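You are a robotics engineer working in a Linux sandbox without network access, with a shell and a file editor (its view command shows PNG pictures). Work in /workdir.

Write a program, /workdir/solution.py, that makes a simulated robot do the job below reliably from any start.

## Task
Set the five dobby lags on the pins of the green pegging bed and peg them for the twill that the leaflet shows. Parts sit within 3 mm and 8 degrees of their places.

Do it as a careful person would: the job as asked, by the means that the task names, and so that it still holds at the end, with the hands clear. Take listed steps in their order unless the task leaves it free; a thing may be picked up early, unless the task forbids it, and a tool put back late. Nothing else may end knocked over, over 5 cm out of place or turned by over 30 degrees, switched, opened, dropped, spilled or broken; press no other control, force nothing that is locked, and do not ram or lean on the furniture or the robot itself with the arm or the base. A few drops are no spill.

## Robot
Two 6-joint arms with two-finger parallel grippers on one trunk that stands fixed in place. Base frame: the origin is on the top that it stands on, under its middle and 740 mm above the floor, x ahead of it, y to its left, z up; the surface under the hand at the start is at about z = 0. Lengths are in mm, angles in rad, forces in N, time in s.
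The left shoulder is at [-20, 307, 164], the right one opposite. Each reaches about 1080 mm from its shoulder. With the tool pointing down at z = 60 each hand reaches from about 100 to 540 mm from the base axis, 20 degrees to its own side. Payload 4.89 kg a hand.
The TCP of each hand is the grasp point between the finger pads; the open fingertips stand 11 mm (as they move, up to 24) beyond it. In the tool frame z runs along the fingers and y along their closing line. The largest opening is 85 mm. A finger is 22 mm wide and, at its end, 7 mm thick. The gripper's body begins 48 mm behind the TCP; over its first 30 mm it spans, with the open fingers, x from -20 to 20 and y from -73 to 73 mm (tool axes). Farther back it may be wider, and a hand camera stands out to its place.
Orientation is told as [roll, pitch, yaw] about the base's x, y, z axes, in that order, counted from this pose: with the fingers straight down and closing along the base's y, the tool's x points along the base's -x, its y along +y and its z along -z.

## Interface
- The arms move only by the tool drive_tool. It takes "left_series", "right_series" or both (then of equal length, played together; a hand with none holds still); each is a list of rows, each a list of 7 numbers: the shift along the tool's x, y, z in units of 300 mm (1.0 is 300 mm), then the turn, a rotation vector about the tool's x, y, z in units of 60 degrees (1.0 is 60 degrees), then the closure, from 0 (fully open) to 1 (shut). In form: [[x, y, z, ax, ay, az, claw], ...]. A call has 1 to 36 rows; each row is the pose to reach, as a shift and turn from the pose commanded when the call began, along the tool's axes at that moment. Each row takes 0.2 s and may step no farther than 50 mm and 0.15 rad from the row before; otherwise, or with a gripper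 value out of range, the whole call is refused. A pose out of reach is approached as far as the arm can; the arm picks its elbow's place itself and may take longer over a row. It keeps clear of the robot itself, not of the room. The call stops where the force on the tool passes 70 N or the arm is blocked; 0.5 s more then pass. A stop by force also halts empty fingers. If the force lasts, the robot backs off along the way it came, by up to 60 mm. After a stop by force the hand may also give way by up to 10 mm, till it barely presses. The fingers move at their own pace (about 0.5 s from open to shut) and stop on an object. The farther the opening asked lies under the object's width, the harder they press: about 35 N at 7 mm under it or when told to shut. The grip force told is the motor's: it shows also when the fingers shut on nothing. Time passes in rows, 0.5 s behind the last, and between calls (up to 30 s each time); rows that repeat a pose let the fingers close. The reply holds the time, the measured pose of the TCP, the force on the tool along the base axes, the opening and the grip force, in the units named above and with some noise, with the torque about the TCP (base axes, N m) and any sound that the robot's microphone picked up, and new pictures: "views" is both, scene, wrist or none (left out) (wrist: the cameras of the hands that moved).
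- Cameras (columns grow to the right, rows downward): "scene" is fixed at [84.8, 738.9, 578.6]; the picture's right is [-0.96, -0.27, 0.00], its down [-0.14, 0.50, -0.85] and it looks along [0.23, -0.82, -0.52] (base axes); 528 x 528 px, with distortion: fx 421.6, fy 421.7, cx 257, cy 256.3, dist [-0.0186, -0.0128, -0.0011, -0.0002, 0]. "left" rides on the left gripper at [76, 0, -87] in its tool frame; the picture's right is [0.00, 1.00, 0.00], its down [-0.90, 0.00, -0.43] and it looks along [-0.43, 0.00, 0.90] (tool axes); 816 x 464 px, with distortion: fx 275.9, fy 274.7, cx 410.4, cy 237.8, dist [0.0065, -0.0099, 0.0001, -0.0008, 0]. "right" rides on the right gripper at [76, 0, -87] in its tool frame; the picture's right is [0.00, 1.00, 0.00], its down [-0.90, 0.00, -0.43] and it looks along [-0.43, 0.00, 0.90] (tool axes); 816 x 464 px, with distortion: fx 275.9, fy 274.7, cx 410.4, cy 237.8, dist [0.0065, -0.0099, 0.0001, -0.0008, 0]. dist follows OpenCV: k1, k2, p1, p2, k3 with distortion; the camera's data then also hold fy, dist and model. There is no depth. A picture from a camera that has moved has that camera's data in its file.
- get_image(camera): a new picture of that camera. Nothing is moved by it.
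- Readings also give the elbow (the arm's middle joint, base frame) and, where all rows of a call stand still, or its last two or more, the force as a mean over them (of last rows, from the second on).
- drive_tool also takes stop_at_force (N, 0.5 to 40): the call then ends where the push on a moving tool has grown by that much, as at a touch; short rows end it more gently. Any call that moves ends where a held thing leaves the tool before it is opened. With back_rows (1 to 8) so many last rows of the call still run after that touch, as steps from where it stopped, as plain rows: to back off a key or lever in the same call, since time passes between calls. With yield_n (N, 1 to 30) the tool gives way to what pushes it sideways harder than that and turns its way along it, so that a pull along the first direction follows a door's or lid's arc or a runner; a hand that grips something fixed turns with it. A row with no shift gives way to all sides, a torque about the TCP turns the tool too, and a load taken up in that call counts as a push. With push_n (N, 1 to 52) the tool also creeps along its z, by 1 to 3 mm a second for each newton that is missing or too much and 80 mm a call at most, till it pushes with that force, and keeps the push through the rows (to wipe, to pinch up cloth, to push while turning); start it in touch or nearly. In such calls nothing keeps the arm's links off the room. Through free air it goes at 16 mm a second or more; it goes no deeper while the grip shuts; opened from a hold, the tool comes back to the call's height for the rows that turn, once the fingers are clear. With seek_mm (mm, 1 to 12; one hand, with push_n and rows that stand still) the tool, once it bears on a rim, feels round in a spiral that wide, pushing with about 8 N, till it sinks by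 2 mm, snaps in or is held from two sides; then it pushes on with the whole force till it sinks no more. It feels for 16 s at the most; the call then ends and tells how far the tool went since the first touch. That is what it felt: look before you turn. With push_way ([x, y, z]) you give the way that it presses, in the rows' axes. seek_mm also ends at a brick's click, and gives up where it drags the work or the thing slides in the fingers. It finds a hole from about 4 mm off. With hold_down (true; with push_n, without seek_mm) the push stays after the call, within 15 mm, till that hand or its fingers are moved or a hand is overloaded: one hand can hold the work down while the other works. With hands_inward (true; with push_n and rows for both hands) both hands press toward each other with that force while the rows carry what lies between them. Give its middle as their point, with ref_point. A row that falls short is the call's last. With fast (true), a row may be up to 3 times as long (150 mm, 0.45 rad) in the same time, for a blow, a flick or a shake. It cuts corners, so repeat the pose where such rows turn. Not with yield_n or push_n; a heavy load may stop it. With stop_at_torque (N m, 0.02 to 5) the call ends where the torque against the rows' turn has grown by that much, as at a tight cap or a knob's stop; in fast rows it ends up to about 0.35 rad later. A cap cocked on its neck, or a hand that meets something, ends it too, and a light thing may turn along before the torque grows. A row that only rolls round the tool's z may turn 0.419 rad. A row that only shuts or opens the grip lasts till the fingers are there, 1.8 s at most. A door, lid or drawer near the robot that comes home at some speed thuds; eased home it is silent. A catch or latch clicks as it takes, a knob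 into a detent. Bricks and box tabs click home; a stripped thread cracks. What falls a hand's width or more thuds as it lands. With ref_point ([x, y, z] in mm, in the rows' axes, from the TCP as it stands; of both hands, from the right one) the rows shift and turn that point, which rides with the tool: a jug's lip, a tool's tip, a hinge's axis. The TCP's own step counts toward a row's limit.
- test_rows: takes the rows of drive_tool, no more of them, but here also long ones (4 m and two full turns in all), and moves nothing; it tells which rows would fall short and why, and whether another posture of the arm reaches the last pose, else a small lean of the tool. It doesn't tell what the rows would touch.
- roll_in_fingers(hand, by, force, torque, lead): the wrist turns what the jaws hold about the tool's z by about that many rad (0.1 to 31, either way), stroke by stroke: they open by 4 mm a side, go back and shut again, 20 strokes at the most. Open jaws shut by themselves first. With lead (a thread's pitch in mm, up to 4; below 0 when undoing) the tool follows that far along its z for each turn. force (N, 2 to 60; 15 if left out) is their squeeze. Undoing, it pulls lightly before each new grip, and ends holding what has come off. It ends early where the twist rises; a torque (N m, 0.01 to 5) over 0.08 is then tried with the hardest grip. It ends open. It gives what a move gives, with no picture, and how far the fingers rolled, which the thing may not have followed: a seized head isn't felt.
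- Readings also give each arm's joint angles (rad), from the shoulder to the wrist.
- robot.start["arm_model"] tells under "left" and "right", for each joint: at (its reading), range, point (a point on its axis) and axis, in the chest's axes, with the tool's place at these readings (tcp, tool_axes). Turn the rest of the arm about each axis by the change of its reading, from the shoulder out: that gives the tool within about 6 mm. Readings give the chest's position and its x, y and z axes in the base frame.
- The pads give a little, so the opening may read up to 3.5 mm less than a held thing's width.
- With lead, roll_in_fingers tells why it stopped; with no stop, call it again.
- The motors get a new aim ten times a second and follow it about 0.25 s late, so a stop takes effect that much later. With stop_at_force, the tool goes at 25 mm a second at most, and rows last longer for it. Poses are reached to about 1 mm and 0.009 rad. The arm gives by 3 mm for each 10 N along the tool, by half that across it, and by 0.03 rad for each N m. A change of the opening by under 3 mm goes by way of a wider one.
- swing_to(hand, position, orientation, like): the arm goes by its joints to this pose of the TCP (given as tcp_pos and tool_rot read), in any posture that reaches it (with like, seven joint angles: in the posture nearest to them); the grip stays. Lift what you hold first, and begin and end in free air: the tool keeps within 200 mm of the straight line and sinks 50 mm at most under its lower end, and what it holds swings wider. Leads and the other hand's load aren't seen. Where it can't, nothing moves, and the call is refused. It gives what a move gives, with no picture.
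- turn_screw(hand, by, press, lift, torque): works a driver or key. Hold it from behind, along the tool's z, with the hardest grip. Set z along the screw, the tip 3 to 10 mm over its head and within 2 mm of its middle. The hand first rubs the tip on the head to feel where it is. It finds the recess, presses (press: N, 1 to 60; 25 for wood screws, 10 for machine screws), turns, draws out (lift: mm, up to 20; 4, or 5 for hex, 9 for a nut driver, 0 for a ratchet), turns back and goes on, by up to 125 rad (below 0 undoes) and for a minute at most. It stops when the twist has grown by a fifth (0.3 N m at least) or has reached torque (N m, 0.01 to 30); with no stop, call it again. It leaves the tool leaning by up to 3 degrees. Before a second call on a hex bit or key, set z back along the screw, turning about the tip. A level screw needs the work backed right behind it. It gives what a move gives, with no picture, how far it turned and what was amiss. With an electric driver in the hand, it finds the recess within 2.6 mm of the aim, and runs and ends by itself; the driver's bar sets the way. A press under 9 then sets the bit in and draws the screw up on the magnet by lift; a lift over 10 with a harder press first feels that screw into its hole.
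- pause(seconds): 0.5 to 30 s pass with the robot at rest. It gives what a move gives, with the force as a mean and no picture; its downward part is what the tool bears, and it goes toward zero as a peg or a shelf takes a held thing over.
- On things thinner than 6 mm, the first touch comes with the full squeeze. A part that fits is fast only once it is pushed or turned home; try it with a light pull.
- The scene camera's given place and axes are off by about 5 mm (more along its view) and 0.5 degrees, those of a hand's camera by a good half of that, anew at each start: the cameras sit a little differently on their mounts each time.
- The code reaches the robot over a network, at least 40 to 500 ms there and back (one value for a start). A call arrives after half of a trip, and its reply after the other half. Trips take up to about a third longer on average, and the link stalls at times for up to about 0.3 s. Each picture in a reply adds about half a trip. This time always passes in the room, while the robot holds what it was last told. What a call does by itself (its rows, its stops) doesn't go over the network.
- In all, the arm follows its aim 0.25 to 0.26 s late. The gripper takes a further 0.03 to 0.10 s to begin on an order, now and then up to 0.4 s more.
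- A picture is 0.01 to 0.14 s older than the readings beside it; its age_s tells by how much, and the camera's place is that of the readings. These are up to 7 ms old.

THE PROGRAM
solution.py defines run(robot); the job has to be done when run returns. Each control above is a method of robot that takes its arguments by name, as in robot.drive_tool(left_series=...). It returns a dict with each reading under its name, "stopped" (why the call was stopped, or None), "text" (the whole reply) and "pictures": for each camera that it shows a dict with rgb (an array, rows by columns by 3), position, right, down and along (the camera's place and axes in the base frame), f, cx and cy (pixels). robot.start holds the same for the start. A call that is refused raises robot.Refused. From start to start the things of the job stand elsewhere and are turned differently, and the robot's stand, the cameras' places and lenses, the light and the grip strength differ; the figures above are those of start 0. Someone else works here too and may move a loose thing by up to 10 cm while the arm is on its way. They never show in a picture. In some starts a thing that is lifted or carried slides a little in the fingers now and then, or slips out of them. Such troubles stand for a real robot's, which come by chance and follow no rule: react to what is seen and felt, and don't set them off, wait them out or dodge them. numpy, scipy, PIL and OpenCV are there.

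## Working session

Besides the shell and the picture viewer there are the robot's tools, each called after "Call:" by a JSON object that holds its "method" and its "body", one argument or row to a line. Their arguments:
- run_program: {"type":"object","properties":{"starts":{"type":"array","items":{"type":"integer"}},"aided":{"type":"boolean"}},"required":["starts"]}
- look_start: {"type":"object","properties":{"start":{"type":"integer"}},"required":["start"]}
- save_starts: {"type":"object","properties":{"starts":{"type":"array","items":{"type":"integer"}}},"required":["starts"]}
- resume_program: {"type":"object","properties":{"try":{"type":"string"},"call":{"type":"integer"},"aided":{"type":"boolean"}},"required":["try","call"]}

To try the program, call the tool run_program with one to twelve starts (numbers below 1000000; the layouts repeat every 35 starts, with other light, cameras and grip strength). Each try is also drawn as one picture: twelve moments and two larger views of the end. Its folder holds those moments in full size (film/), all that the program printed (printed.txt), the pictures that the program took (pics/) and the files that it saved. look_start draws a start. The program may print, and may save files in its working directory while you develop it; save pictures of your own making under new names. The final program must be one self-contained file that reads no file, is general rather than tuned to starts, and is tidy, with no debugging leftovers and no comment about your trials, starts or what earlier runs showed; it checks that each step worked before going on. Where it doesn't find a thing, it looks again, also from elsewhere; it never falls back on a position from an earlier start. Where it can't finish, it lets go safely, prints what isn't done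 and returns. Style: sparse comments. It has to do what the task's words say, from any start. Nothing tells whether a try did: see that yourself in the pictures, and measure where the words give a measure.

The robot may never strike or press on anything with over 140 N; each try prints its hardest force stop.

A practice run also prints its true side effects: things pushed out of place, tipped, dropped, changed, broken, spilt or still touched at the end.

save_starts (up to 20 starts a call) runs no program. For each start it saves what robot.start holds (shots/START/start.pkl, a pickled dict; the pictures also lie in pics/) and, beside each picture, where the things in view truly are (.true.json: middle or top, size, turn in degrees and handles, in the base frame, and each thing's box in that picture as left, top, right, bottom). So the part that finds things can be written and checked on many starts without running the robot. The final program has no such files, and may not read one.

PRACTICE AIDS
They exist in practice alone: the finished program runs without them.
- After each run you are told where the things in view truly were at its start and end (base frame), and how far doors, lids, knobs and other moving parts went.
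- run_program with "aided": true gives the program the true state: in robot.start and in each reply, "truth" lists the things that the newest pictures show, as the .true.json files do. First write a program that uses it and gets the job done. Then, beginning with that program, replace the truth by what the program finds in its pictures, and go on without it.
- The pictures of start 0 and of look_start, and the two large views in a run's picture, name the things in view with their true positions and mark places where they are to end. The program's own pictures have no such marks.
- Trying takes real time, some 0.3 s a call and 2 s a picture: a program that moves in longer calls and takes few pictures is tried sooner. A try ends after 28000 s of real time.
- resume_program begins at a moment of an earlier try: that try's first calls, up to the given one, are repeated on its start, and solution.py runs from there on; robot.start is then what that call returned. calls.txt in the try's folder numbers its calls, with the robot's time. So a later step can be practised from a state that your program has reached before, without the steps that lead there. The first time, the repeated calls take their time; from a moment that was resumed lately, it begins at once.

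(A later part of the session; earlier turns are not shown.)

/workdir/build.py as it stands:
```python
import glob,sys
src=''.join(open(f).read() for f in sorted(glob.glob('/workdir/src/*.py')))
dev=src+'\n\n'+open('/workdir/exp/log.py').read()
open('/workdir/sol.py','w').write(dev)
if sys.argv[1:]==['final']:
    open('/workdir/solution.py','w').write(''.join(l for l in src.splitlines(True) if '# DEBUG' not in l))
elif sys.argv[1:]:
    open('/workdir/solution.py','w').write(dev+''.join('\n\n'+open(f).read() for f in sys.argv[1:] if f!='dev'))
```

```bash
cd /workdir && python3 build.py final && python3 -m py_compile solution.py && wc solution.py && sed -n 1,600p solution.py
```

```text
 2164 12491 99325 solution.py
"""Sets five dobby lags on the pegging bed and pegs them as the leaflet shows.

Lengths are in mm, angles in rad, poses are 4 x 4 matrices in the base frame.
"""
import heapq
from contextlib import suppress
from dataclasses import dataclass, replace
from functools import lru_cache
from itertools import islice, product

import cv2
import numpy as np
from scipy.optimize import minimize
from scipy.spatial.transform import Rotation

X, Y, Z = np.eye(3)
HANDS = ("left", "right")
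SIDE = {"left": 1, "right": -1}


class Trouble(Exception):
    """A step did not work."""


# ---------------------------------------------------------------- geometry

def pose(p=(0, 0, 0), rpy=(0, 0, 0)):
    T = np.eye(4)
    T[:3, :3] = Rotation.from_euler("xyz", rpy).as_matrix()
    T[:3, 3] = p
    return T


def frame(p, x, z):
    """The pose at p with the axis z, and its x axis as near to x as may be."""
    z = unit(z)
    y = unit(np.cross(z, x))
    T = np.eye(4)
    T[:3] = np.stack([np.cross(y, z), y, z, p], 1)
    return T


def nudge(d):
    T = np.eye(4)
    T[:3, :3] = cv2.Rodrigues(np.array(d[3:6], float))[0]
    T[:3, 3] = d[:3]
    return T


def difference(A, B):
    """The nudge that leads from A to B."""
    D = np.linalg.inv(A) @ B
    return np.r_[D[:3, 3], Rotation.from_matrix(D[:3, :3]).as_rotvec()]


def shifted(T, by):
    T = T.copy()
    T[..., :3, 3] += by
    return T


def apply(T, points):
    return np.asarray(points, float) @ np.swapaxes(T[..., :3, :3], -1, -2) + T[..., None, :3, 3]


def norm(v):
    return np.linalg.norm(v, axis=-1)


def unit(v):
    return np.asarray(v, float) / (norm(v)[..., None] + 1e-12)


def dot(a, b):
    return (a * b).sum(-1)


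def apart(A, B):
    """The distance and the angle between two poses."""
    cos = (np.einsum("...ij,...ij->...", A[..., :3, :3], B[..., :3, :3]) - 1) / 2
    return norm(A[..., :3, 3] - B[..., :3, 3]), np.arccos(np.clip(cos, -1, 1))


def corners(low, high):
    return np.array(list(product(*zip(low, high))), float)


def skin(low, high, step):
    """Points on the faces of a box."""
    axes = [np.linspace(a, b, int(np.ceil((b - a) / step)) + 1) for a, b in zip(low, high)]
    points = np.array(list(product(*axes)))
    return points[((points == low) | (points == high)).any(1)]


def segment_distance(a, b, c, d):
    u, v, w = b - a, d - c, a - c
    uu, uv, vv, uw, vw = dot(u, u), dot(u, v), dot(v, v), dot(u, w), dot(v, w)
    s = np.clip((uv * vw - vv * uw) / (uu * vv - uv * uv + 1e-6), 0, 1)
    t = np.clip((uv * s + vw) / (vv + 1e-9), 0, 1)
    s = np.clip((uv * t - uw) / (uu + 1e-9), 0, 1)
    return norm(w + s[..., None] * u - t[..., None] * v)


class Solid:
    """A box, grown all round by a radius."""

    def __init__(self, T, low, high, radius=0.0):
        self.T = T @ pose(np.add(low, high) / 2)
        self.half, self.radius = np.subtract(high, low) / 2, radius
        self.centre, self.extent = self.T[:3, 3], np.abs(self.T[:3, :3]) @ self.half + radius

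    def distance(self, points):
        d = np.abs((points - self.centre) @ self.T[:3, :3]) - self.half
        return norm(np.maximum(d, 0)) + np.minimum(d.max(-1), 0) - self.radius


# ---------------------------------------------------------------- the robot's shape

TOOL_DOWN = pose(rpy=(0, np.pi, 0))
UPPER_ARM, FOREARM, OFFSET, WRIST, TOOL = 425, 392, 134, 100, 242
JOINT_LOW = np.array([-2.9, -1.59, 0.2, -1.05, 0.3, -2.98])
JOINT_HIGH = np.array([2.9, 1.89, 2.8, 4.7, 2.84, 2.98])
LINKS = dict(base=75, shoulder=60, housing=60, upper=50, elbow=65, fore=38, wrist1=40, wrist2=40,
             wrist3=40, knuckles=22, link_a=20, link_b=20, finger_a=12, finger_b=12, camera=20, plug=20)
RADII = np.array(list(LINKS.values()), float)
GRIPPER = list(LINKS)[9:]
TRUNK = (np.array([[-12.0, 0, 0], [-3, 0, 130]]), np.array([[-12.0, 0, 60], [-215, 0, 1000]]),
         np.array([77.0, 25]))
POSTS, POST_RADII = np.array([(60.0, 420, 0), (60, -420, 0), (-12, 0, 0)]), np.array([99, 99, 59])
SELF_GAPS = np.array([
    (list(LINKS).index(a), list(LINKS).index(b), gap) for some, others, gap in (
        (GRIPPER + ["wrist3"], ["base", "shoulder", "housing", "upper"], 30),
        (GRIPPER, ["fore", "elbow"], 39),
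        (["wrist2"], ["shoulder", "housing", "upper"], 45),
        (["wrist1"], ["base", "shoulder", "housing"], 38)) for a in some for b in others]).T


def tool_pose(p, rpy=(0, 0, 0)):
    return pose(p, rpy) @ TOOL_DOWN


def shoulder(hand):
    return POSTS[HANDS.index(hand)] + 164 * Z


def gap_to_feet(points):
    """The distance of points from the rims that stand out round the arms' bases and the trunk."""
    out = norm(points[..., None, :2] - POSTS[:, :2]) - POST_RADII
    off = np.abs(points[..., 2:] - 50) - 17
    return (np.hypot(np.maximum(out, 0), np.maximum(off, 0)) + np.minimum(np.maximum(out, off), 0)).min(-1)


def arm_plane(hand, azimuth):
    c, s = np.cos(azimuth)[..., None], np.sin(azimuth)[..., None]
    return c * X + s * Y, SIDE[hand] * (s * X - c * Y)


def forward(hand, q):
    """The tool's poses and the ends of the links for joint angles q."""
    def toward(angle):
        return np.sin(angle)[..., None] * out + np.cos(angle)[..., None] * Z

    out, across = arm_plane(hand, -SIDE[hand] * q[..., 0])
    base = shoulder(hand) + 0 * out
    elbow = base + UPPER_ARM * toward(q[..., 1])
    end = elbow + FOREARM * toward(q[..., 1] + q[..., 2])
    pitch = q[..., 1] + q[..., 2] - q[..., 3]
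    axis5 = toward(pitch + np.pi / 2)
    wrist = end + OFFSET * across + WRIST * axis5
    z = np.cos(q[..., 4:5]) * across - np.sin(q[..., 4:5]) * toward(pitch)
    x = SIDE[hand] * np.sin(q[..., 5:]) * np.cross(z, axis5) - np.cos(q[..., 5:]) * axis5
    T = np.tile(np.eye(4), q.shape[:-1] + (1, 1))
    T[..., :3, :] = np.stack([x, np.cross(z, x), z, wrist + TOOL * z], -1)
    arm = np.stack([base - 164 * Z, base - 70 * Z, base - 60 * Z, base + 20 * Z,
                    base + 40 * across, base + 155 * across,
                    base + 138 * across, 0.06 * base + 0.94 * elbow + 138 * across,
                    elbow + 27 * across, elbow + 147 * across, elbow + 7 * across, end + 7 * across,
                    end - 13 * across, end + 127 * across, wrist - 120 * axis5, wrist], -2)
    tool = apply(T, [(0, 0, -262), (0, 0, -125), (0, -55, -85), (0, 55, -85), (0, -58, -85), (0, -58, -45),
                     (0, 58, -85), (0, 58, -45), (0, -49, -30), (0, -49, 2), (0, 49, -30), (0, 49, 2),
                     (40, 0, -115), (82, 0, -100), (-40, 0, -112), (-40, 0, -90)])
    ends = np.concatenate([arm, tool], -2)
    return T, ends[..., 0::2, :], ends[..., 1::2, :]


def inverse(hand, T, slack=0.0):
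    """Joint angles of the elbow-up posture; NaN where there are none."""
    x, z = T[..., :3, 0], T[..., :3, 2]
    d = T[..., :3, 3] - TOOL * z - shoulder(hand)
    with np.errstate(invalid="ignore"):
        azimuth = np.arctan2(d[..., 1], d[..., 0]) + SIDE[hand] * np.arcsin(OFFSET / norm(d[..., :2]))
        out, across = arm_plane(hand, azimuth)
        pitch = np.arctan2(-dot(z, out), -z[..., 2])
        axis5 = np.cos(pitch)[..., None] * out - np.sin(pitch)[..., None] * Z
        end = d - WRIST * axis5
        r, h = dot(end, out), end[..., 2]
        bend = np.arccos((r * r + h * h - UPPER_ARM ** 2 - FOREARM ** 2) / (2 * UPPER_ARM * FOREARM))
        lift = np.arctan2(r, h) - np.arctan2(FOREARM * np.sin(bend), UPPER_ARM + FOREARM * np.cos(bend))
        q = np.stack([-SIDE[hand] * azimuth, lift, bend, lift + bend - pitch, np.arccos(dot(z, across)),
                      np.arctan2(SIDE[hand] * dot(x, np.cross(z, axis5)), -dot(x, axis5))], -1)
        return np.where(((q > JOINT_LOW - slack) & (q < JOINT_HIGH + slack)).all(-1)[..., None], q, np.nan)


def link_gap(one, other):
    """The least gap between two arms, each given by the ends of its links."""
    d = segment_distance(one[0][..., None, :], one[1][..., None, :],
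                         other[0][..., None, :, :], other[1][..., None, :, :])
    return (d - RADII[:, None] - RADII).min((-1, -2))


def fingertip(opening):
    """How far the fingertips stand beyond the TCP."""
    return float(np.interp(opening, [0, 24, 42, 64, 85], [24, 23.7, 21.7, 17.5, 11]))


def gripper_boxes(opening):
    """Boxes round the gripper in the tool frame; the first eight make up the fingers."""
    tip, y = fingertip(opening), opening / 2
    finger = [((-8.5, y, tip - 2.5), (8.5, y + 7, tip)), ((-11, y, tip - 38), (11, y + 7, tip - 2.5)),
              ((-7.5, y + 7, tip - 13), (7.5, y + 11.5, tip - 6.5)),
              ((-7.5, y + 7, tip - 38), (7.5, y + 13.5, tip - 13))]
    links = [((-14, y, tip - 50), (14, y + 24, tip - 38)), ((-19, min(y, 9), -62), (19, y + 34, tip - 50)),
             ((-19, 0, -100), (19, 62 + y / 3, -55))]

    def both(boxes):
        return boxes + [((a[0], -b[1], a[2]), (b[0], -a[1], b[2])) for a, b in boxes]

    return both(finger) + both(links) + [
        ((-30, -38, -100), (30, 38, -50)), ((-38, -38, -150), (38, 38, -90)),
        ((-55, -18, -122), (-30, 18, -78)), ((38, -25, -122), (100, 25, -80))]


@lru_cache(None)
def gripper_points(opening, step):
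    return np.vstack([skin(*box, step if k < 8 else 2 * step + 2)
                      for k, box in enumerate(gripper_boxes(opening))])


# ---------------------------------------------------------------- pictures

class Camera:
    """What is learnt about one camera: its error on the mount and its colour cast."""

    def __init__(self):
        self.error = np.eye(4)
        self.cast = np.ones(3, np.float32)


class View:
    """One picture without distortion, and what the robot hides in it."""

    def __init__(self, name, reply, camera):
        picture = reply["pictures"][name]
        self.name, self.camera = name, camera
        self.f = np.array([picture["f"], picture.get("fy", picture["f"])])
        self.centre = np.array([picture["cx"], picture["cy"]])
        K = np.array([[self.f[0], 0, self.centre[0]], [0, self.f[1], self.centre[1]], [0, 0, 1]])
        self.size = picture["rgb"].shape[1::-1]
        maps = cv2.initUndistortRectifyMap(K, np.array(picture.get("dist", np.zeros(5)), float), None, K,
                                           self.size, cv2.CV_32FC1)
        self.raw = cv2.remap(picture["rgb"], *maps, cv2.INTER_CUBIC, borderMode=cv2.BORDER_REPLICATE)
        self.given = frame(picture["position"], picture["right"], picture["along"])
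        self.links = [forward(h, joints(reply, h))[1:] for h in HANDS]
        if name in HANDS:
            self.tool, self.opening = measured_pose(reply, name), reply[name + "_opening"]
        self.held, self.cache = [], {}

    @property
    def T(self):
        return self.given @ self.camera.error

    def project(self, points, T=None):
        T = self.T if T is None else T
        v = (points - T[:3, 3]) @ T[:3, :3]
        return v[..., :2] / np.maximum(v[..., 2:], 1) * self.f + self.centre

    def rays(self, pixels):
        xy = (pixels - self.centre) / self.f
        return np.concatenate([xy, np.ones_like(xy[..., :1])], -1) @ self.T[:3, :3].T

    def on_plane(self, pixels, z):
        rays, eye = self.rays(pixels), self.T[:3, 3]
        return eye + rays * (z - eye[2]) / np.minimum(rays[..., 2:], -1e-3)

    def free(self, leaflet=None):
        """1 where the view is blocked neither by the robot nor by the leaflet."""
        key = ("free", leaflet is None)
        if key not in self.cache:
            w, h = self.size
            grid = np.stack(np.meshgrid(np.arange(2.5, w, 6), np.arange(2.5, h, 6)), -1)
            eye, rays = self.T[:3, 3], unit(self.rays(grid))
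            free = np.ones(grid.shape[:2], bool)
            capsules = list(zip(*TRUNK[:2], (50, 20)))
            for hand, ends in zip(HANDS, self.links):
                capsules += list(zip(*ends, RADII + 8))[:8 if hand == self.name else None]
            far = eye + rays * (eye[2] / np.maximum(-rays[..., 2:], 0.1))
            for a, b, radius in capsules:
                free &= segment_distance(eye, far, a, b) > radius
            mask = cv2.resize(free.astype(np.uint8), None, fx=6, fy=6,
                              interpolation=cv2.INTER_NEAREST)[:h, :w].copy()
            mask = cv2.copyMakeBorder(mask, 0, h - mask.shape[0], 0, w - mask.shape[1], cv2.BORDER_REPLICATE)
            if self.name in HANDS:
                for box in gripper_boxes(self.opening)[:-3]:
                    self.fill(mask, apply(self.tool, skin(*box, 200)), 0, rim=1)
            for piece in self.held + ([] if leaflet is None else leaflet_pieces(leaflet)):
                self.fill(mask, piece, 0, rim=3)
            mask[:2] = mask[-2:] = mask[:, :2] = mask[:, -2:] = 0
            self.cache[key] = mask.astype(np.float32)
        return self.cache[key]

    def hide(self, pieces):
        """From now on these convex pieces block the view too."""
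        self.held, self.cache = pieces, {}

    def fill(self, image, points, value, rim=0, origin=(0, 0)):
        """Paints the convex hull of the points that lie before the camera."""
        points = points[(points - self.T[:3, 3]) @ self.T[:3, 2] > 8]
        if len(points) > 2:
            hull = cv2.convexHull(np.round((self.project(points) - origin) * 8).astype(np.int32))
            cv2.fillConvexPoly(image, hull, value, shift=3)
            if rim:
                cv2.polylines(image, [hull], True, value, 2 * rim, shift=3)

    def layer(self, colour):
        key = (colour, self.camera.cast.tobytes())
        if key not in self.cache:
            self.cache[key] = self.raw / self.camera.cast if colour == "rgb" else likeness(
                cv2.GaussianBlur(self.layer("rgb"), (0, 0), 0.7), colour)
        return self.cache[key]

    def sample(self, image, points):
        return sample(image, self.project(points))


def sample(image, pixels):
    flat = np.clip(pixels.reshape(-1, 2), -9, 9999).astype(np.float32)
    padded = np.resize(flat, (len(flat) // 256 + 1, 256, 2))
    values = cv2.remap(image, padded, None, cv2.INTER_LINEAR).reshape((-1,) + image.shape[2:])
    return values[:len(flat)].reshape(pixels.shape[:-1] + image.shape[2:])


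def joints(reply, hand):
    return np.delete(np.array(reply[hand + "_joint angles"], float), 2)


def measured_pose(reply, hand):
    return tool_pose(reply[hand + "_tcp_pos"], reply[hand + "_tool_rot"])


def ramp(x, low, high):
    return np.clip((x - low) / (high - low), 0, 1)


def likeness(rgb, colour):
    """How much each pixel is of that colour, from 0 to 1; the bench counts as grey."""
    r, g, b = np.moveaxis(np.log(rgb + 8), -1, 0)
    warm, purple = r - b, r + b - 2 * g
    return {
        "paper": lambda: b,
        "light": lambda: (r + g) / 2,
        "blue": lambda: ramp(-warm, 0.33, 0.63),
        "bluish": lambda: ramp(-warm, 0.15, 0.35),
        "red": lambda: ramp(purple, 0.2, 0.5) * ramp(warm, 0.1, 0.3),
        "wood": lambda: ramp(warm, 0.2, 0.42) * ramp(purple, 0.4, 0.2),
        "brass": lambda: ramp(warm, 0.05, 0.45) * ramp(purple, 0.4, 0.2),
        "green": lambda: ramp(-purple, 0.05, 0.13) * ramp(warm, 0.25, 0.1),
        "slate": lambda: ramp(-warm, 0.04, 0.16) * ramp(purple, -0.1, -0.03),
    }[colour]()


def balance(views, area):
    """Finds each camera's colour cast from the bench."""
    points = area.grid(12, 0)
    for camera in {v.camera for v in views}:
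        rgb = [v.sample(v.raw, points)[v.sample(v.free(area.leaflet), points) > 0.99]
               for v in views if v.camera is camera]
        tint = np.log(np.vstack(rgb) + 8.0)
        tint -= tint[:, 1:2]
        middle = np.median(tint, 0)
        for radius in (0.15, 0.08, 0.08):
            middle = np.median(tint[norm(tint - middle) < radius], 0)
        camera.cast = np.exp(middle).astype(np.float32)


class Area:
    """A part of the bench, to be seen from above."""

    def __init__(self, leaflet, low, high):
        self.leaflet, self.low, self.high = leaflet, np.array(low, float), np.array(high, float)

    def around(self, point, reach):
        return Area(self.leaflet, point[:2] - reach, point[:2] + reach)

    def holds(self, points):
        return ((points[..., :2] > self.low) & (points[..., :2] < self.high)).all(-1)

    def grid(self, step, z):
        x, y = np.meshgrid(*(np.arange(a, b, step) for a, b in zip(self.low, self.high)), indexing="ij")
        return np.stack([x, y, np.full_like(x, z)], -1)

    def fuse(self, views, colour, step, z, treat=lambda seen: seen):
        """The views' mean of a colour on the plane at height z, and how well each place is seen."""
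        points = self.grid(step, z)
        total = weight = np.zeros(points.shape[:2], np.float32)
        for view in views:
            pixels, steep = view.project(points), unit(view.T[:3, 3] - points)[..., 2]
            w = (sample(view.free(self.leaflet), pixels) * steep ** 4).astype(np.float32)
            total, weight = total + w * treat(sample(view.layer(colour), pixels)), weight + w
        return total / (weight + 0.01), weight

    def matches(self, step, z, reach, yaws, *terms, keep_off=(0, 0)):
        """Scores and places of a pattern, the best first; a term is a fused picture and its weights."""
        span = np.arange(-(reach // step), reach // step + 1) * step
        x, y = np.meshgrid(span, span, indexing="ij")
        points = self.grid(step, z)
        best, turn = np.full(points.shape[:2], -9.0), np.zeros(points.shape[:2])
        for yaw in yaws:
            c, s = np.cos(yaw), np.sin(yaw)
            score = sum(cv2.filter2D(image, -1, np.float32(weights(c * x + s * y, c * y - s * x)),
                                     borderType=cv2.BORDER_CONSTANT) for image, weights in terms)
            best, turn = np.maximum(score, best), np.where(score > best, yaw, turn)
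        while True:
            cell = np.unravel_index(best.argmax(), best.shape)
            T = pose(points[cell], (0, 0, turn[cell]))
            yield best[cell], T
            best[within(T, points, keep_off)] = -9


def within(T, points, half):
    return (np.abs((points - T[:3, 3]) @ T[:3, :2]) <= half).all(-1)


def rim(x, y, half_x, half_y, width):
    return mean_over(patch(x, y, half_x + width, half_y + width) - patch(x, y, half_x, half_y))


def patch(x, y, half_x, half_y):
    return ramp(np.maximum(np.abs(x) - half_x, np.abs(y) - half_y), 1.5, -1.5)


def mean_over(weights):
    return weights / weights.sum()


def dark_spots(light, step):
    """How much darker than their surroundings spots of a hole's size are."""
    return cv2.GaussianBlur(light, (0, 0), 5 / step) - cv2.GaussianBlur(light, (0, 0), 2 / step)


# ---------------------------------------------------------------- fitting shapes to pictures

COLOUR_AXES = dict(wood=(1, 0, -1), brass=(1, 0, -1), red=(1, -1, 0),
                   blue=(-1, 0, 1), bluish=(-1, 0, 1), slate=(-1, 0, 1))


@dataclass
class Marks:
    """Points of a shape, where a view shows them, and the direction in which that is known."""
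    view: View
    points: np.ndarray
    pixels: np.ndarray
    normals: np.ndarray
    sought: int

    def misses(self, T, camera=None):
        return dot(self.view.project(apply(T, self.points), camera) - self.pixels, self.normals)


def outline(view, T, parts, step):
    """Points along the outline of convex parts, with their outward normals in the picture."""
    flat = [view.project(apply(T, part)).astype(np.float32) for part in parts]
    hulls = [cv2.convexHull(pixels, returnPoints=False).ravel() for pixels in flat]
    points, normals = [], []
    for k, (part, pixels, i) in enumerate(zip(parts, flat, hulls)):
        j = np.roll(i, -1)
        lengths = np.minimum(norm(pixels[j] - pixels[i]), 900)
        ends = np.cumsum(lengths)
        along = np.arange(step / 2, ends[-1], step)
        e = np.searchsorted(ends, along)
        share = ((ends[e] - along) / lengths[e])[:, None]
        found = part[i[e]] * share + part[j[e]] * (1 - share)
        keep = np.ones(len(found), bool)
        for m in set(range(len(parts))) - {k}:
            keep &= np.array([cv2.pointPolygonTest(flat[m][hulls[m]], tuple(p), True) < -1.5
                              for p in view.project(apply(T, found))], bool)
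        points.append(found[keep])
        normals.append((unit(pixels[j[e]] - pixels[i[e]])[:, ::-1] * (1, -1))[keep])
    return np.vstack(points), np.vstack(normals)


def edges(view, T, parts, colour, reach, step):
    """Where the colour ends near the shape's outline, to a part of a pixel."""
    points, normals = outline(view, T, parts, step)
    pixels = view.project(apply(T, points))
    free = view.free()
    seen = np.minimum(sample(free, pixels - 2 * normals), sample(free, pixels + 2 * normals)) > 0.99
    points, normals, pixels = points[seen], normals[seen], pixels[seen]
    offsets = np.arange(-reach - 3, reach + 3.1, 0.5)
    lines = pixels[:, None] + offsets[:, None] * normals[:, None]
    like = sample(view.layer(colour), lines)
    drops = np.lib.stride_tricks.sliding_window_view(like, 13, 1) @ (np.sign(np.arange(6, -7, -1)) / 6)
    k = (drops - 0.1 * np.abs(offsets[6:-6]) / reach).argmax(1)
    rows = np.arange(len(k))
    tint = sample(view.layer("rgb"), lines[rows[:, None], k[:, None] + np.arange(1, 12)]) @ COLOUR_AXES[colour]
    inner, outer = tint[:, :2].mean(1, keepdims=True), tint[:, -2:].mean(1, keepdims=True)
    cover = np.clip((tint - outer) / np.maximum(inner - outer, 1), -0.1, 1.1).sum(1)
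    pixels = pixels + normals * (offsets[k + 6] + (cover - 5.5) / 2)[:, None]
    good = (drops[rows, k] > 0.35) & ((inner - outer)[:, 0] > 3) & (sample(free, pixels + 2 * normals) > 0.99)
    return Marks(view, points[good], pixels[good], normals[good], len(points))


def holes(view, T, centres, gate):
    """Where the dark holes are seen that lie near the centres on the shape's x-y plane."""
    span = np.arange(-gate - 9, gate + 9.1, 0.5)
    square = np.stack([*np.meshgrid(span, span, indexing="ij"), np.zeros((len(span),) * 2)], -1)
    free = view.free()
    extent = corners((-5, -5, 0), (5, 5, 0))
    seen = [c for c in centres if view.sample(free, apply(T, c + extent)).min() > 0.99]
    points, pixels = [], []
    for centre in seen:
        dark = dark_spots(view.sample(view.layer("light"), apply(T, centre + square)), 0.5)
        inner = dark[18:-18, 18:-18] - 0.002 * norm(square[18:-18, 18:-18])
        i, j = np.add(np.unravel_index(inner.argmax(), inner.shape), 18)
        near = np.s_[i - 7:i + 8, j - 7:j + 8]
        weights = np.maximum(dark[near] - 0.6 * dark[i, j], 0)
        if dark[i, j] > 0.09 and weights[1:-1, 1:-1].sum() > 0.9 * weights.sum():
            points.append(centre)
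            pixels.append(view.project(apply(T, [centre + np.tensordot(mean_over(weights), square[near])]))[0])
    return Marks(view, np.repeat(np.reshape(points, (-1, 3)), 2, 0), np.repeat(np.reshape(pixels, (-1, 2)), 2, 0),
                 np.tile(np.eye(2), (len(points), 1)), 2 * len(seen))


def adjust(misses, x, spread, scale):
    """Robust least squares for x, which is believed to lie within about spread of zero."""
    spread = np.asarray(spread, float)
    loose = np.flatnonzero(spread)
    steps = np.diag(spread)[loose]
    for _ in range(4):
        r = misses(x)
        J = np.stack([misses(x + 1e-3 * step) - r for step in steps], 1) / 1e-3
        weighted = J.T / (1 + (r / scale) ** 2)
        x = x - np.linalg.solve(weighted @ J + np.eye(len(loose)), weighted @ r + x[loose] / spread[loose]) @ steps
    return x


def refine(T, find, reaches, spread):
    """Moves a shape onto the marks that find(pose, reach) gives; tells what share of them then fits."""
    x = np.zeros(6)
    for reach in reaches:
        marks = find(T @ nudge(x), reach)
        x = adjust(lambda x: np.concatenate([m.misses(T @ nudge(x)) for m in marks]), x, spread, reach / 4)
    T = T @ nudge(x)
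    return T, sum((np.abs(m.misses(T)) < 1.2).sum() for m in marks) / (sum(m.sought for m in marks) + 3)


def overlap(views, T, parts, colour):
    """How well a shape covers the patch of its colour, from 0 to 1."""
    both = either = 1e-6
    for view in views:
        margin = 5 * view.f[0] / norm(T[:3, 3] - view.T[:3, 3])
        pixels = view.project(apply(T, np.vstack(parts)))
        low, high = np.clip([pixels.min(0) - margin, pixels.max(0) + margin], 0, view.size).astype(int)
        if (high > low).all():
            crop = np.s_[low[1]:high[1], low[0]:high[0]]
            free, like = view.free()[crop], view.layer(colour)[crop]
            shape = np.zeros(free.shape, np.uint8)
            for part in parts:
                view.fill(shape, apply(T, part), 1, origin=low)
            near = cv2.distanceTransform(1 - shape, cv2.DIST_L2, 3) < margin
            both += (free * like * shape).sum()
            either += (free * np.maximum(like * near, shape)).sum()
    return both / (either + 5)


def best_shift(views, T, parts, colour, shifts, bonus=0.0):
    """The shift along its x axis at which a shape covers its colour best; no shift at all gets the bonus."""
    return max(shifts, key=lambda x: overlap(views, T @ pose((x, 0, 0)), parts, colour) + bonus * (x == 0))


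# ---------------------------------------------------------------- the leaflet
# Its frame lies on the bench under the middle of its lower edge, with x pointing behind it.

SHEET = pose((0, 0, 2)) @ frame((0, 0, 0), -Y, (-np.sin(1.053), 0, np.cos(1.053)))
SHEET_WIDTH, SHEET_HEIGHT = 420, 301
DARK_PANELS = ([(44, 13), (159, 13), (159, 116), (44, 116)],
               [(-156, 127), (-31, 113), (-47, 14), (-172, 28)],
               [(-178, 236), (-79, 225), (-92, 145), (-192, 157)],
               [(-38, 234), (50, 220), (40, 145), (-51, 156)])


def leaflet_pieces(leaflet):
    return [apply(leaflet @ SHEET, corners((a, b, 0), (a + 71, b + 76, 0)))
            for a, b in product(range(-213, 213, 71), range(-2, 302, 76))]


def sheet_samples(step):
    """Points on the sheet, and 1 where it is paper or 0 where a picture is printed."""
    points = np.array(list(product(np.arange(-200, 201, step), np.arange(5, 245, step), [0.0])))
    inside = np.array([[cv2.pointPolygonTest(np.float32(panel), (float(a), float(b)), True)
                        for panel in DARK_PANELS] for a, b, _ in points]).max(1)
```

```bash
cd /workdir && sed -n 600,1140p solution.py
```

```text
                        for panel in DARK_PANELS] for a, b, _ in points]).max(1)
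    keep = (points[:, 0] < 70) | (points[:, 1] < 120)
    return apply(SHEET, points[keep]), ramp(inside[keep], 2, -2)


def leaflet_match(views, places, step, blur):
    """For each of the places (x, y, yaw), how well the sheet's pattern fits the views."""
    points, paper = sheet_samples(step)
    layers = [(v, cv2.GaussianBlur(v.layer("paper"), (0, 0), blur), v.free()) for v in views]

    def match(places):
        c, s = np.cos(places[:, 2:]), np.sin(places[:, 2:])
        world = np.stack([places[:, :1] + c * points[:, 0] - s * points[:, 1],
                          places[:, 1:2] + s * points[:, 0] + c * points[:, 1], points[:, 2] + 0 * c], -1)
        total, weight = 0, 0.3
        for view, light, free in layers:
            pixels = view.project(world)
            w, a = sample(free, pixels), sample(light, pixels)
            n = w.sum(1, keepdims=True) + 1e-6
            a, b = a - dot(w, a)[:, None] / n, paper - dot(w, paper)[:, None] / n
            share = n[:, 0] / len(points)
            total += share * dot(w * a, b) / np.sqrt((dot(w * a, a) + 0.02 * n[:, 0]) * dot(w * b, b) + 1e-6)
            weight += share
        return total / weight

    scores = np.concatenate([match(chunk) for chunk in np.array_split(places, len(places) // 2000 + 1)])
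    best = minimize(lambda p: -match(p[None])[0], places[scores.argmax()], method="Nelder-Mead", options=dict(
        initial_simplex=places[scores.argmax()] + np.vstack([np.zeros(3), np.diag([4, 4, 0.03])]), xatol=0.05))
    return best.x, -best.fun


def find_leaflet(views, near=None):
    if near is None:
        places = np.array(list(product(range(330, 700, 10), range(-400, 401, 12), np.arange(-0.36, 0.37, 0.09))))
        place = leaflet_match(views, places, 21, 2.5)[0]
    else:
        place = np.array([near[0, 3], near[1, 3], np.arctan2(near[1, 0], near[0, 0])])
    (x, y, yaw), score = leaflet_match(views, place[None], 5, 1.0)
    return pose((x, y, 0), (0, 0, yaw)), score


def read_plan(view, leaflet):
    """The colour for each (row, hole) that takes a peg, from the picture of the bed from above; None if unclear."""
    cells = list(product(range(ROWS), range(HOLES)))
    centres = np.array([(55.5 + 13.2 * hole, 32 + 19.05 * row, 0) for row, hole in cells])
    middle = np.array([(0, 0, 0), X, -X, Y, -Y])
    beside = np.array([6.2 * X, -6.2 * X, 4.6 * Y, -4.6 * Y])

    def seen(image, offsets):
        return view.sample(image, apply(leaflet @ SHEET, centres[:, None] + offsets)).mean(1)

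    rgb = view.layer("rgb")
    steps = np.arange(-5, 5.1, 0.5)
    shift = max(np.array(list(product(steps, steps, [0]))),
                key=lambda shift: (seen(rgb, beside + shift) - seen(rgb, middle + shift))[:, :2].sum())
    tint = np.log(seen(rgb, middle + shift) + 8)
    blue, red = (tint @ (-1, 0, 1) - 0.2) / 0.12, (tint @ (1, -2, 1) - 0.38) / 0.08
    plan = {cell: "blue" if b > 0 else "red" for cell, b, r in zip(cells, blue, red) if max(b, r) > 0}
    clear = (np.abs(np.maximum(blue, red)) > 1).all() and seen(view.free(), beside + shift).min() > 0.99
    return plan if plan and clear and seen(view.layer("wood"), beside[:2] + shift).mean() > 0.75 else None


# ---------------------------------------------------------------- the bed
# Its frame lies on the bench, with x along the lags and the numbered strip toward -y.

ROWS, HOLES = 5, 8
BED_TOP, LAG_TOP = 16, 32
ROW_Y = -68.5 + 40 * np.arange(ROWS)
HOLE_X = 28 * (np.arange(HOLES) - 3.5)
STRIP = [corners((-105.2, -105.5, 15.9), (105.2, -90.15, 16.35))]
BED = [corners((-121, -108.5, 1), (121, 110, 15.5))]
PINS = np.array(list(product(HOLE_X[[0, -1]], ROW_Y, [BED_TOP])))


def bed_area(leaflet):
    x, y = leaflet[:2, 3]
    return Area(leaflet, (max(x - 580, -25), y - 680), (x + 215, y + 640))


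def same_bed(A, B):
    return norm(apply(A, PINS) - apply(B, PINS)).max() < 2.2


def fit_bed(views, bed, reaches, spread=(10, 10, 0, 0, 0, 0.05)):
    return refine(bed, lambda T, reach: [edges(v, T, STRIP, "brass", reach, 4) for v in views], reaches, spread)


def find_bed(views, area, yaw=0.0, turn=np.pi):
    """The bed, bare or with lags on it, turned from yaw by no more than turn; or None."""
    green, wood = (area.fuse(views, colour, 4, BED_TOP)[0] for colour in ("green", "wood"))
    score, bed = next(area.matches(
        4, 0, 196, yaw + np.arange(-turn, turn, 0.07),
        (green + wood, lambda x, y: mean_over(patch(x, y, 120, 108)) - rim(x, y, 126, 114, 16)),
        (wood, lambda x, y: 0.6 * mean_over(patch(x, y + 98, 103, 6)) - 0.3 * mean_over(patch(x, y + 85, 103, 3)))))
    bed, fits = fit_bed(views, bed, (8, 4, 3))
    return bed if score > 0.7 and fits > 0.15 else None


def calibrate(views, bed):
    """Finds the bed and the errors of the cameras on their mounts together, from the strip."""
    cameras = list(dict.fromkeys(v.camera for v in views))
    spread = (10, 10, 0, 0, 0, 0.05) + (2, 2, 2, 0.005, 0.005, 0.005) * len(cameras)
    x = np.zeros(len(spread))

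    def errors(x):
        return {camera: nudge(d) for camera, d in zip(cameras, x[6:].reshape(-1, 6))}

    def misses(x):
        T, error = bed @ nudge(x[:6]), errors(x)
        return np.concatenate([m.misses(T, m.view.given @ error[m.view.camera]) for m in marks])

    for reach in (12, 8, 4, 2, 2):
        marks = [edges(v, bed @ nudge(x[:6]), STRIP, "brass", reach, 3) for v in views]
        x = adjust(misses, x, spread, reach / 4)
        for camera, error in errors(x).items():
            camera.error = error
    return bed @ nudge(x[:6]), (np.abs(misses(x)) < 1).sum() / (sum(m.sought for m in marks) + 1)


# ---------------------------------------------------------------- lags
# A lag's frame lies in the middle of its top face, with x along it.

LAG_LOW, LAG_HIGH = np.array([-108.0, -12, -16]), np.array([108.0, 12, 0])
LAG = [np.vstack([corners(LAG_LOW + 1.0 * (1 - axis), LAG_HIGH - 1.0 * (1 - axis)) for axis in np.eye(3)])]
LAG_HOLES = np.outer(HOLE_X, X) - 1.3 * Z


def lag_holes(views):
    return lambda T, reach: [holes(v, T, LAG_HOLES, reach) for v in views]


def lag_edges(views):
    return lambda T, reach: [edges(v, T, LAG, "wood", reach, 14) for v in views]


def rolled(T, roll):
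    """A lag's pose turned about the lag's own middle line."""
    return T @ pose((0, 0, -8), (roll, 0, 0)) @ pose((0, 0, 8))


def fit_lag(views, guess):
    """How well the lag near the guess fits, and its pose: its holes give its line, its outline the rest."""
    def cover(T):
        return overlap(views, T, LAG, "wood")

    def slid(T, step):
        return max((T @ pose((x, 0, 0)) for x in range(-84, 85, step)),
                   key=lambda U: cover(U) - 1e-4 * norm(U[:3, 3] - guess[:3, 3]))

    spread, along = (8, 8, 8, 0, 0.08, 0.08), guess[:3, 0]
    level = frame(guess[:3, 3] - 8 * guess[:3, 2], along, np.cross(along, np.cross(Z, along))) @ pose((0, 0, 8))
    T = slid(refine(level, lag_holes(views), (10, 6, 3), spread)[0], 28)
    T, fits = refine(T, lag_holes(views), (4, 3), spread)
    tipped = max((T @ pose(rpy=(roll, 0, 0)) for roll in np.arange(-0.7, 0.71, 0.07)), key=cover)
    T = tipped if apart(T, tipped)[1] > 0.27 else T
    score = cover(T) * (fits > 0.4)
    if score > 0.83:
        return score, T
    on_side = refine(slid(rolled(level, np.pi / 2), 12), lag_edges(views), (14, 8, 5, 3), spread)[0]
    return max((score, T), (cover(on_side) - 0.06, on_side), key=lambda fit: fit[0])


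def find_lags(views, area, bed, seated):
    """The lags in the area, but for those in seated."""
    wood, seen = area.fuse(views, "wood", 3, 17)
    points = area.grid(3, 17)
    wood[within(bed @ pose((0, -98, 0)), points, (110, 11))] = 0

    def bar(x, y):
        return mean_over(patch(x, y, 106, 9)) - 0.4 * rim(x, y, 112, 16, 7)

    found = []
    for score, guess in area.matches(3, 20, 123, np.radians(np.arange(0, 180, 3)),
                                     (wood + np.float32(0.3) * (seen < 0.01), bar), keep_off=(190, 17)):
        if score < 0.42:
            return found
        if wood[within(guess, points, (106, 9))].mean() > 0.3:
            seeing = [v for v in views if v.sample(v.free(area.leaflet), apply(guess, LAG_HOLES)).sum() > 2]
            fits, T = fit_lag(seeing or views, guess)
            lag = Lag("wood", T)
            if fits > 0.65 and 3 < lag.middle[2] < 62 and not any(lag.meets(other) for other in found + seated):
                found.append(lag)
                wood[within(T, points, (114, 20))] = 0


# ---------------------------------------------------------------- pegs
# A peg's frame lies where head and shank meet, with z toward the head.

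HEAD, SHANK, HEAD_RADIUS, SHANK_RADIUS = 18, 13, 6.25, 3.85
COLOURS = ("blue", "red")


def turned(*profile):
    angles = np.arange(24) * np.pi / 12
    return np.vstack([np.c_[r * np.cos(angles), r * np.sin(angles), np.full(24, z)] for r, z in profile])


PEG = [turned((HEAD_RADIUS, 0), (HEAD_RADIUS, 16), (4.8, HEAD)),
       turned((2.6, -SHANK), (SHANK_RADIUS, -10.5), (SHANK_RADIUS, 0))]


def peg_heads(views, area, colour, seated):
    """Points that show the colour in all the views that see them, the seated pegs aside."""
    heights = np.arange(4.0, 58, 2)[:, None]
    lines = []
    for view in views:
        mask = (view.layer(colour) > 0.5) & (view.free(area.leaflet) > 0)
        depth = cv2.GaussianBlur(cv2.distanceTransform(np.uint8(mask), cv2.DIST_L2, 5), (0, 0), 1)
        for pixel in np.argwhere((depth > 1) & (depth == cv2.dilate(depth, np.ones((7, 7)))))[:, ::-1]:
            line = view.on_plane(pixel, heights)
            radius = depth[pixel[1], pixel[0]] * (line[8] - view.T[:3, 3]) @ view.T[:3, 2] / view.f[0]
            if 2 < radius < 13 and area.holds(line[8]) and all(
                    segment_distance(*line[[0, -1]], *peg.core) > 8 for peg in seated):
                lines.append(line)
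    if not lines:
        return []
    lines = np.array(lines)
    seen = np.array([v.sample(v.free(area.leaflet), lines) > 0.99 for v in views])
    shown = (seen * [v.sample(cv2.GaussianBlur(v.layer(colour), (0, 0), 1.5), lines) for v in views]).sum(0)
    support = shown / (seen.sum(0) + 0.5) - 1e-3 * np.abs(heights[:, 0] - 22)
    heads = []
    for k in np.argsort(-support.max(1)):
        point = lines[k, support[k].argmax()]
        if support[k].max() > 0.5 and all(norm(point - head) > 9 for head in heads):
            heads.append(point)
    return heads


def peg_edges(views, colour, shape=PEG):
    return lambda T, reach: [edges(v, T, shape, colour, reach, 2.5) for v in views]


def fit_peg(views, head, colour):
    """How well a peg with its head near that point fits, and its pose; upright and level are the likeliest."""
    views = [v for v in views if v.sample(v.free(), head) > 0.99]
    axes = np.array([[np.cos(a) * np.cos(e), np.sin(a) * np.cos(e), np.sin(e)] for e in (0, -0.45, 0.45, 0.9)
                     for a in np.arange(24) * np.pi / 12] + [-Z])
    shanks = head - axes[:, None] * np.array([[7], [11], [15], [19]])
    shown = sum(v.sample(v.layer(colour), shanks).mean(1) for v in views) - 9 * (shanks[:, -1, 2] < -1)
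    tried = [Z]
    for axis in axes[np.argsort(-shown)]:
        if len(tried) < 4 and (np.dot(tried, axis) < 0.75).all():
            tried.append(axis)

    def fitted(point, axis, turns, bonus=0.0):
        T = frame(point, X if abs(axis[2]) > 0.99 else -Z, axis)
        T = refine(T, peg_edges(views, colour), (6, 4, 2, 2), (5, 5, 5, *turns, 0))[0]
        return overlap(views, T, PEG, colour) + bonus, T

    fits = [fitted(head - back * Z, Z, (0, 0), 0.03) for back in (1, 15)]
    fits += [fitted(head - 8 * axis, axis, (0, 0) if abs(axis[2]) > 0.99 else (0.3, 0.3)) for axis in tried]
    if max(score for score, _ in fits) < 0.85:
        fits += [fitted(head + up * Z, -Z, (0, 0)) for up in (-6, 2, 15)]
    score, T = max(fits, key=lambda fit: fit[0])
    if abs(T[2, 2]) < 0.99 and score < 0.87:
        middle, axis = apply(T, [3 * Z])[0], T[:3, 2]
        for other in (-axis, axis * (-1, -1, 1), axis * (1, 1, -1)):
            fits.append(fitted(middle - 3 * other, other, (0.3, 0.3)))
    T = max(fits, key=lambda fit: fit[0])[1]
    if abs(T[2, 2]) < 0.99:
        fits.append(fitted(T[:3, 3], unit(T[:3, 2] * (1, 1, 0)), (0.3, 0), 0.03))
    return max(fits, key=lambda fit: fit[0])


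def find_pegs(views, area, seated):
    """The pegs in the area, but for those in seated."""
    found = list(seated)
    for colour in COLOURS:
        fits = []
        for head in peg_heads(views, area, colour, seated):
            if all(peg.solid().distance(head) > 1 for peg in seated + [peg for score, peg in fits if score > 0.85]):
                score, T = fit_peg(views, head, colour)
                fits.append((score, Peg(colour, T)))
        for score, peg in sorted(fits, key=lambda fit: -fit[0]):
            if score > 0.5 and peg.core[:, 2].min() > -2 and not any(peg.meets(other) for other in found):
                found.append(peg)
    return found[len(seated):]


# ---------------------------------------------------------------- the rack, the board and the side wall
# The rack's frame lies in the middle of the top of its bars, with x along them.

RACK_HOLES = np.array(list(product((-55, 0, 55), (-90, -30, 30, 90), [-1.0])))
RACK_TOP, PLATE = 24, 9
BOARD = [corners((-119.5, -134.5, 0.5), (119.5, 134.5, PLATE - 0.5))]


def fit_rack(views, rack, reaches):
    return refine(rack, lambda T, reach: [holes(v, T, RACK_HOLES, reach) for v in views], reaches,
                  (5, 5, 0, 0, 0, 0.04))


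def find_rack(views, area):
    slate = area.fuse(views, "slate", 3, PLATE)[0]
    spots = area.fuse(views, "light", 3, RACK_TOP, lambda light: np.clip(dark_spots(light, 3), -0.15, 0.15))[0]

    def pattern(x, y):
        return mean_over(sum(patch(x - a, y - b, 2, 2) for a, b, _ in RACK_HOLES))

    score, rack = next(area.matches(
        3, RACK_TOP, 174, np.radians(np.arange(0, 180, 2)), (8 * spots * slate, pattern),
        (slate, lambda x, y: mean_over(patch(x, y, 90, 120)) - rim(x, y, 99, 129, 10))))
    rack, fits = fit_rack(views, rack, (6, 4, 3))
    return rack if score > 0.8 and fits > 0.4 else None


def find_board(views, area, rack):
    slate, wood = (area.fuse(views, colour, 4, PLATE)[0] for colour in ("slate", "wood"))
    if rack is not None:
        slate[within(rack, area.grid(4, 0), (100, 130))] = 0
    score, board = next(area.matches(
        4, 0, 200, np.radians(np.arange(0, 180, 3)),
        (slate + wood / 2, lambda x, y: mean_over(patch(x, y, 118, 133)) - rim(x, y, 122, 137, 10))))
    board = refine(board, lambda T, reach: [edges(v, T, BOARD, "slate", reach, 8) for v in views], (6, 4, 3),
                   (5, 5, 0, 0, 0, 0.04))[0]
    return board if score > 0.35 else None


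def find_side_wall(views, leaflet):
    """The y of the dark crease between the bench and the wall to the right, if it shows."""
    x, y = leaflet[:2, 3]
    area = Area(leaflet, (x - 300, y - 860), (x + 150, y - 520))
    valley = area.fuse(views, "light", 3, 0, lambda light: cv2.blur(light, (11, 1)) - cv2.blur(light, (3, 1)))[0]
    depth = np.percentile(valley, 35, axis=0)
    return area.low[1] + 3 * depth.argmax() if depth.max() > 0.04 else None


# ---------------------------------------------------------------- parts and how to hold them

TIP = 23.8
TIP_OUTLINE = np.array([(-11, 0, TIP - 2.5), (-8.5, 0, TIP), (8.5, 0, TIP), (11, 0, TIP - 2.5)])


def tip_height(T):
    return apply(T, TIP_OUTLINE)[..., 2].min(-1)


def tool_turns(leans, yaws, roll=0.0):
    """Poses of the tool with the middle of its fingertips at the origin."""
    poses = np.tile(np.eye(4), (len(leans), 1, 1))
    poses[:, :3, :3] = Rotation.from_euler("xyz", np.c_[np.full(len(leans), roll), leans, yaws]).as_matrix()
    return poses @ TOOL_DOWN @ pose((0, 0, -TIP))


def combinations(*values):
    return np.array(list(product(*values)), float).T


def both_ways(*values):
    return (0,) + values + tuple(-v for v in values)


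def heading(v):
    return np.arctan2(v[1], v[0])


@dataclass(eq=False)
class Part:
    """A lag or a peg. Its pose is in the base frame or, while it is held, in the tool frame."""
    colour: str
    T: np.ndarray
    tries: int = 0

    def at(self, T):
        return replace(self, T=T)

    def seen_from(self, T):
        return self.at(np.linalg.inv(T) @ self.T)

    @property
    def core(self):
        return apply(self.T, self.ends)

    @property
    def axis(self):
        return unit(self.core[1] - self.core[0])

    @property
    def middle(self):
        return self.core.mean(0)

    @property
    def pieces(self):
        return [apply(self.T, piece) for piece in self.shape]

    def meets(self, other):
        """Whether the two are so near that they must be one."""
        return type(self) is type(other) and segment_distance(*self.core, *other.core) < self.radius

    def matches(self, other):
        """Whether the other lies as this one does, end for end or not."""
        off = min(norm(self.core - ends).max() for ends in (other.core, other.core[::-1]))
        return self.colour == other.colour and off < 2.7 and self.T[:3, 2] @ other.T[:3, 2] > 0.99

    def way_out(self):
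        """The shift that takes it out from under the rims of the robot's feet."""
        offsets = (np.linspace(*self.core, 40)[:, None] - POSTS) * (1, 1, 0)
        depth = POST_RADII + self.radius - norm(offsets)
        k = np.unravel_index(depth.argmax(), depth.shape)
        return unit(offsets[k]) * max(depth[k], 0)

    def level_lean(self):
        """The lean of the tool at which the held part lies level."""
        x, y, z = self.axis
        return 0 if abs(y) > 0.7 else np.arctan(z / (x + 1e-9))

    def cover(self, views):
        return overlap(views, self.T, self.shape, self.colour)

    def refit(self, views, reaches, spread):
        return self.at(refine(self.T, self.marks(views), reaches, spread)[0])


class Lag(Part):
    shape, ends, radius, width = LAG, [(-101, 0, -8), (101, 0, -8)], 15, 24
    spins, depth, ledge = (0, np.pi), 15, -16
    spots = [(10, -55, 115), (10, 55, 115)]

    def solid(self):
        return Solid(self.T, LAG_LOW, LAG_HIGH - Z)

    def marks(self, views):
        return lambda T, reach: lag_holes(views)(T, reach) + lag_edges(views)(T, reach)

    def look_yaws(self):
        return heading(self.axis) + combinations(self.spins, both_ways(0.35, 0.7)).sum(0)

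    def grasps(self):
        """Groups of tool poses with their costs, and the width that the fingers will shut on."""
        along, deep, lean, yaw = combinations(both_ways(14, 28, 45, 65, 85, 100, 109), (10, 7),
                                              both_ways(0.3, 0.55), self.spins)
        turns = tool_turns(lean, yaw)
        poses = shifted(turns, np.outer(along, X) - np.outer(deep + 3 * np.abs(lean) + tip_height(turns), Z))
        costs = (along / 45) ** 2 + (10 - deep) / 2 + 4 * np.abs(lean)
        level = frame(self.middle, self.axis, np.cross(self.axis, np.cross(Z, self.axis)))
        if abs(self.T[2, 1]) > 0.9:
            yield level @ pose((0, 0, 13)) @ poses, costs, 16
        else:
            yield self.T @ poses, costs, self.width
            if abs(self.T[2, 1]) > 0.2:
                yield level @ pose((0, 0, 8)) @ poses, costs + 6, 29

    def gripped(self):
        """The pose in the tool frame that the shutting fingers bring it to."""
        along = unit(self.axis * (1, 0, 1))
        face = max((np.cross(along, Y), np.cross(Y, along), Y, -Y), key=self.T[:3, 2].dot)
        return self.at(frame(self.middle * (1, 0, 1), along, face) @ pose((0, 0, 8)))

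    def followed(self, view, others):
        """The held lag as the view shows it, or None if it cannot be made out."""
        pads = view.tool @ pose((0, 0, TIP - 5))
        T, fits = max((refine(pads @ pose(rpy=(0, pitch, 0)) @ np.linalg.inv(pads) @ self.T, lag_edges([view]),
                              (10, 6, 3, 2), (2, 1, 2, 0, 0.1, 0.01)) for pitch in both_ways(0.25, 0.5)),
                      key=lambda fit: fit[1])
        seen = self.at(T) if fits > 0.6 and apart(T, self.T)[1] > 0.08 else self
        seen = seen.refit([view], (8, 5, 3, 2), (2, 0, 2, 0, 0.01, 0))
        if seen.cover([view]) < 0.6:
            return None
        return seen if norm(seen.core - self.core).max() > 3.5 else self

    def sits(self, views):
        seen = self.refit(views, (5, 3, 2), (0.7, 0.7, 4, 0, 0.05, 0))
        return (self.matches(seen) and seen.cover(views) > 0.7
                and best_shift(views, seen.T, LAG, "wood", both_ways(28), 0.02) == 0)

    def tipping_roll(self):
        """The roll of the tool at which the held lag falls flat when it is let go."""
        return 0.8 * (abs(self.T[1, 2]) > 0.7)

    def at_rest(self, floor):
        return self.at(frame((*self.middle[:2], floor + 16), self.axis, Z))


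class Peg(Part):
    shape, ends, radius, width = PEG, [(0, 0, -8), (0, 0, 13)], 6.5, 2 * HEAD_RADIUS
    spins, depth, ledge = np.arange(24) * np.pi / 12, SHANK, 0
    spots = [(35, -65, 80), (35, 65, 80)]

    def solid(self):
        return Solid(self.T, (0, 0, -SHANK + 5), (0, 0, HEAD - 4), HEAD_RADIUS)

    def marks(self, views):
        return peg_edges(views, self.colour)

    def look_yaws(self):
        return self.spins[::2]

    def grasps(self):
        """Groups of tool poses with their costs, and the width that the fingers will shut on."""
        def placed(point, offset, lean, yaw, deep=5):
            turns = tool_turns(lean, yaw)
            way = np.c_[np.cos(yaw), np.sin(yaw), 0 * yaw]
            return shifted(turns, point + offset[:, None] * way - np.outer(deep + tip_height(turns), Z))

        ahead = heading(self.axis)
        if abs(self.axis[2]) > 0.97:
            offset, lean, yaw, skew = combinations(both_ways(3, 6), both_ways(0.3, 0.6), self.spins, [0])
            costs = 4 * np.abs(lean)
        else:
            offset, lean, yaw, skew = combinations(
                both_ways(2, 4, 6, 8), both_ways(0.3, 0.6, 0.7, 0.79, 0.87, 0.96, 1.05), (ahead, ahead + np.pi),
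                both_ways(0.25))
            costs = np.abs(lean) + 8 * np.abs(skew)
        poses = placed(apply(self.T, [9 * Z])[0], offset, lean, yaw + skew)
        line = apply(np.linalg.inv(poses) @ self.T, np.outer(np.arange(0.25, 16, 0.5), Z))
        on_pad = (np.abs(line[..., 0]) < 10) & (line[..., 2] < TIP - 1)
        contact = on_pad.sum(1) / 2
        off_centre = np.abs((line[..., 0] * on_pad).sum(1)) / (on_pad.sum(1) + 1e-6)
        costs = costs + 0.5 * np.maximum(11 - contact, 0) + 0.12 * off_centre
        yield poses[contact > 5], costs[contact > 5], self.width

        # Any grip will do to move it to an open spot.
        lying = abs(self.axis[2]) < 0.6
        offset, lean, yaw, deep = combinations(both_ways(2.5, 5, 7), both_ways(0.6, 0.8) if lying else (0.6, -0.6),
                                               self.spins, (5, 2.5) if lying else (2, -6))
        corner = lying * np.sign(lean)
        costs = 4 + np.abs(offset) / 5 + 4 * np.abs(np.cos(yaw)) + (5 - deep) / 2 + corner ** 2 * (2 + offset ** 2 / 5)
        yield placed(self.middle, offset - 6 * corner, lean, ahead + yaw, deep), costs, 32 if lying else 22

    def gripped(self):
        """The pose in the tool frame that the shutting fingers bring it to."""
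        if abs(self.axis[1]) > 0.7:
            return self
        head, axis = apply(self.T, [9 * Z])[0] * (1, 0, 1), unit(self.axis * (1, 0, 1))
        return self.at(frame(head - 9 * axis, np.cross(Y, axis), axis))

    def followed(self, view, others):
        """The held peg, or None if it has slid. Dark pixels and its glossy top tell nothing."""
        view.hide([other.pieces[0] for other in others] + [apply(self.T, turned((5, HEAD)))])
        shape = np.zeros(view.size[::-1], np.uint8)
        for piece in self.pieces:
            view.fill(shape, piece, 1)
        away = cv2.distanceTransform(1 - shape, cv2.DIST_L2, 3) - cv2.distanceTransform(shape, cv2.DIST_L2, 3)
        like, lit = view.layer(self.colour), ramp(view.layer("rgb")[..., 1], 35, 55)
        bare, stray = (away < -2) * (like < 0.1) * lit, (away > 4) & (away < 20) & (like > 0.7)
        return self if (view.free() * (bare + stray)).sum() < 0.17 * shape.sum() else None

    def sits(self, views):
        colour = "bluish" if self.colour == "blue" else self.colour  # the wood around dulls it
        T = refine(self.T, peg_edges(views, colour, PEG[:1]), (5, 3, 2), (1, 1, 2, 0, 0, 0))[0]
        return self.matches(self.at(T)) and overlap(views, T, PEG[:1], colour) > 0.75
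```

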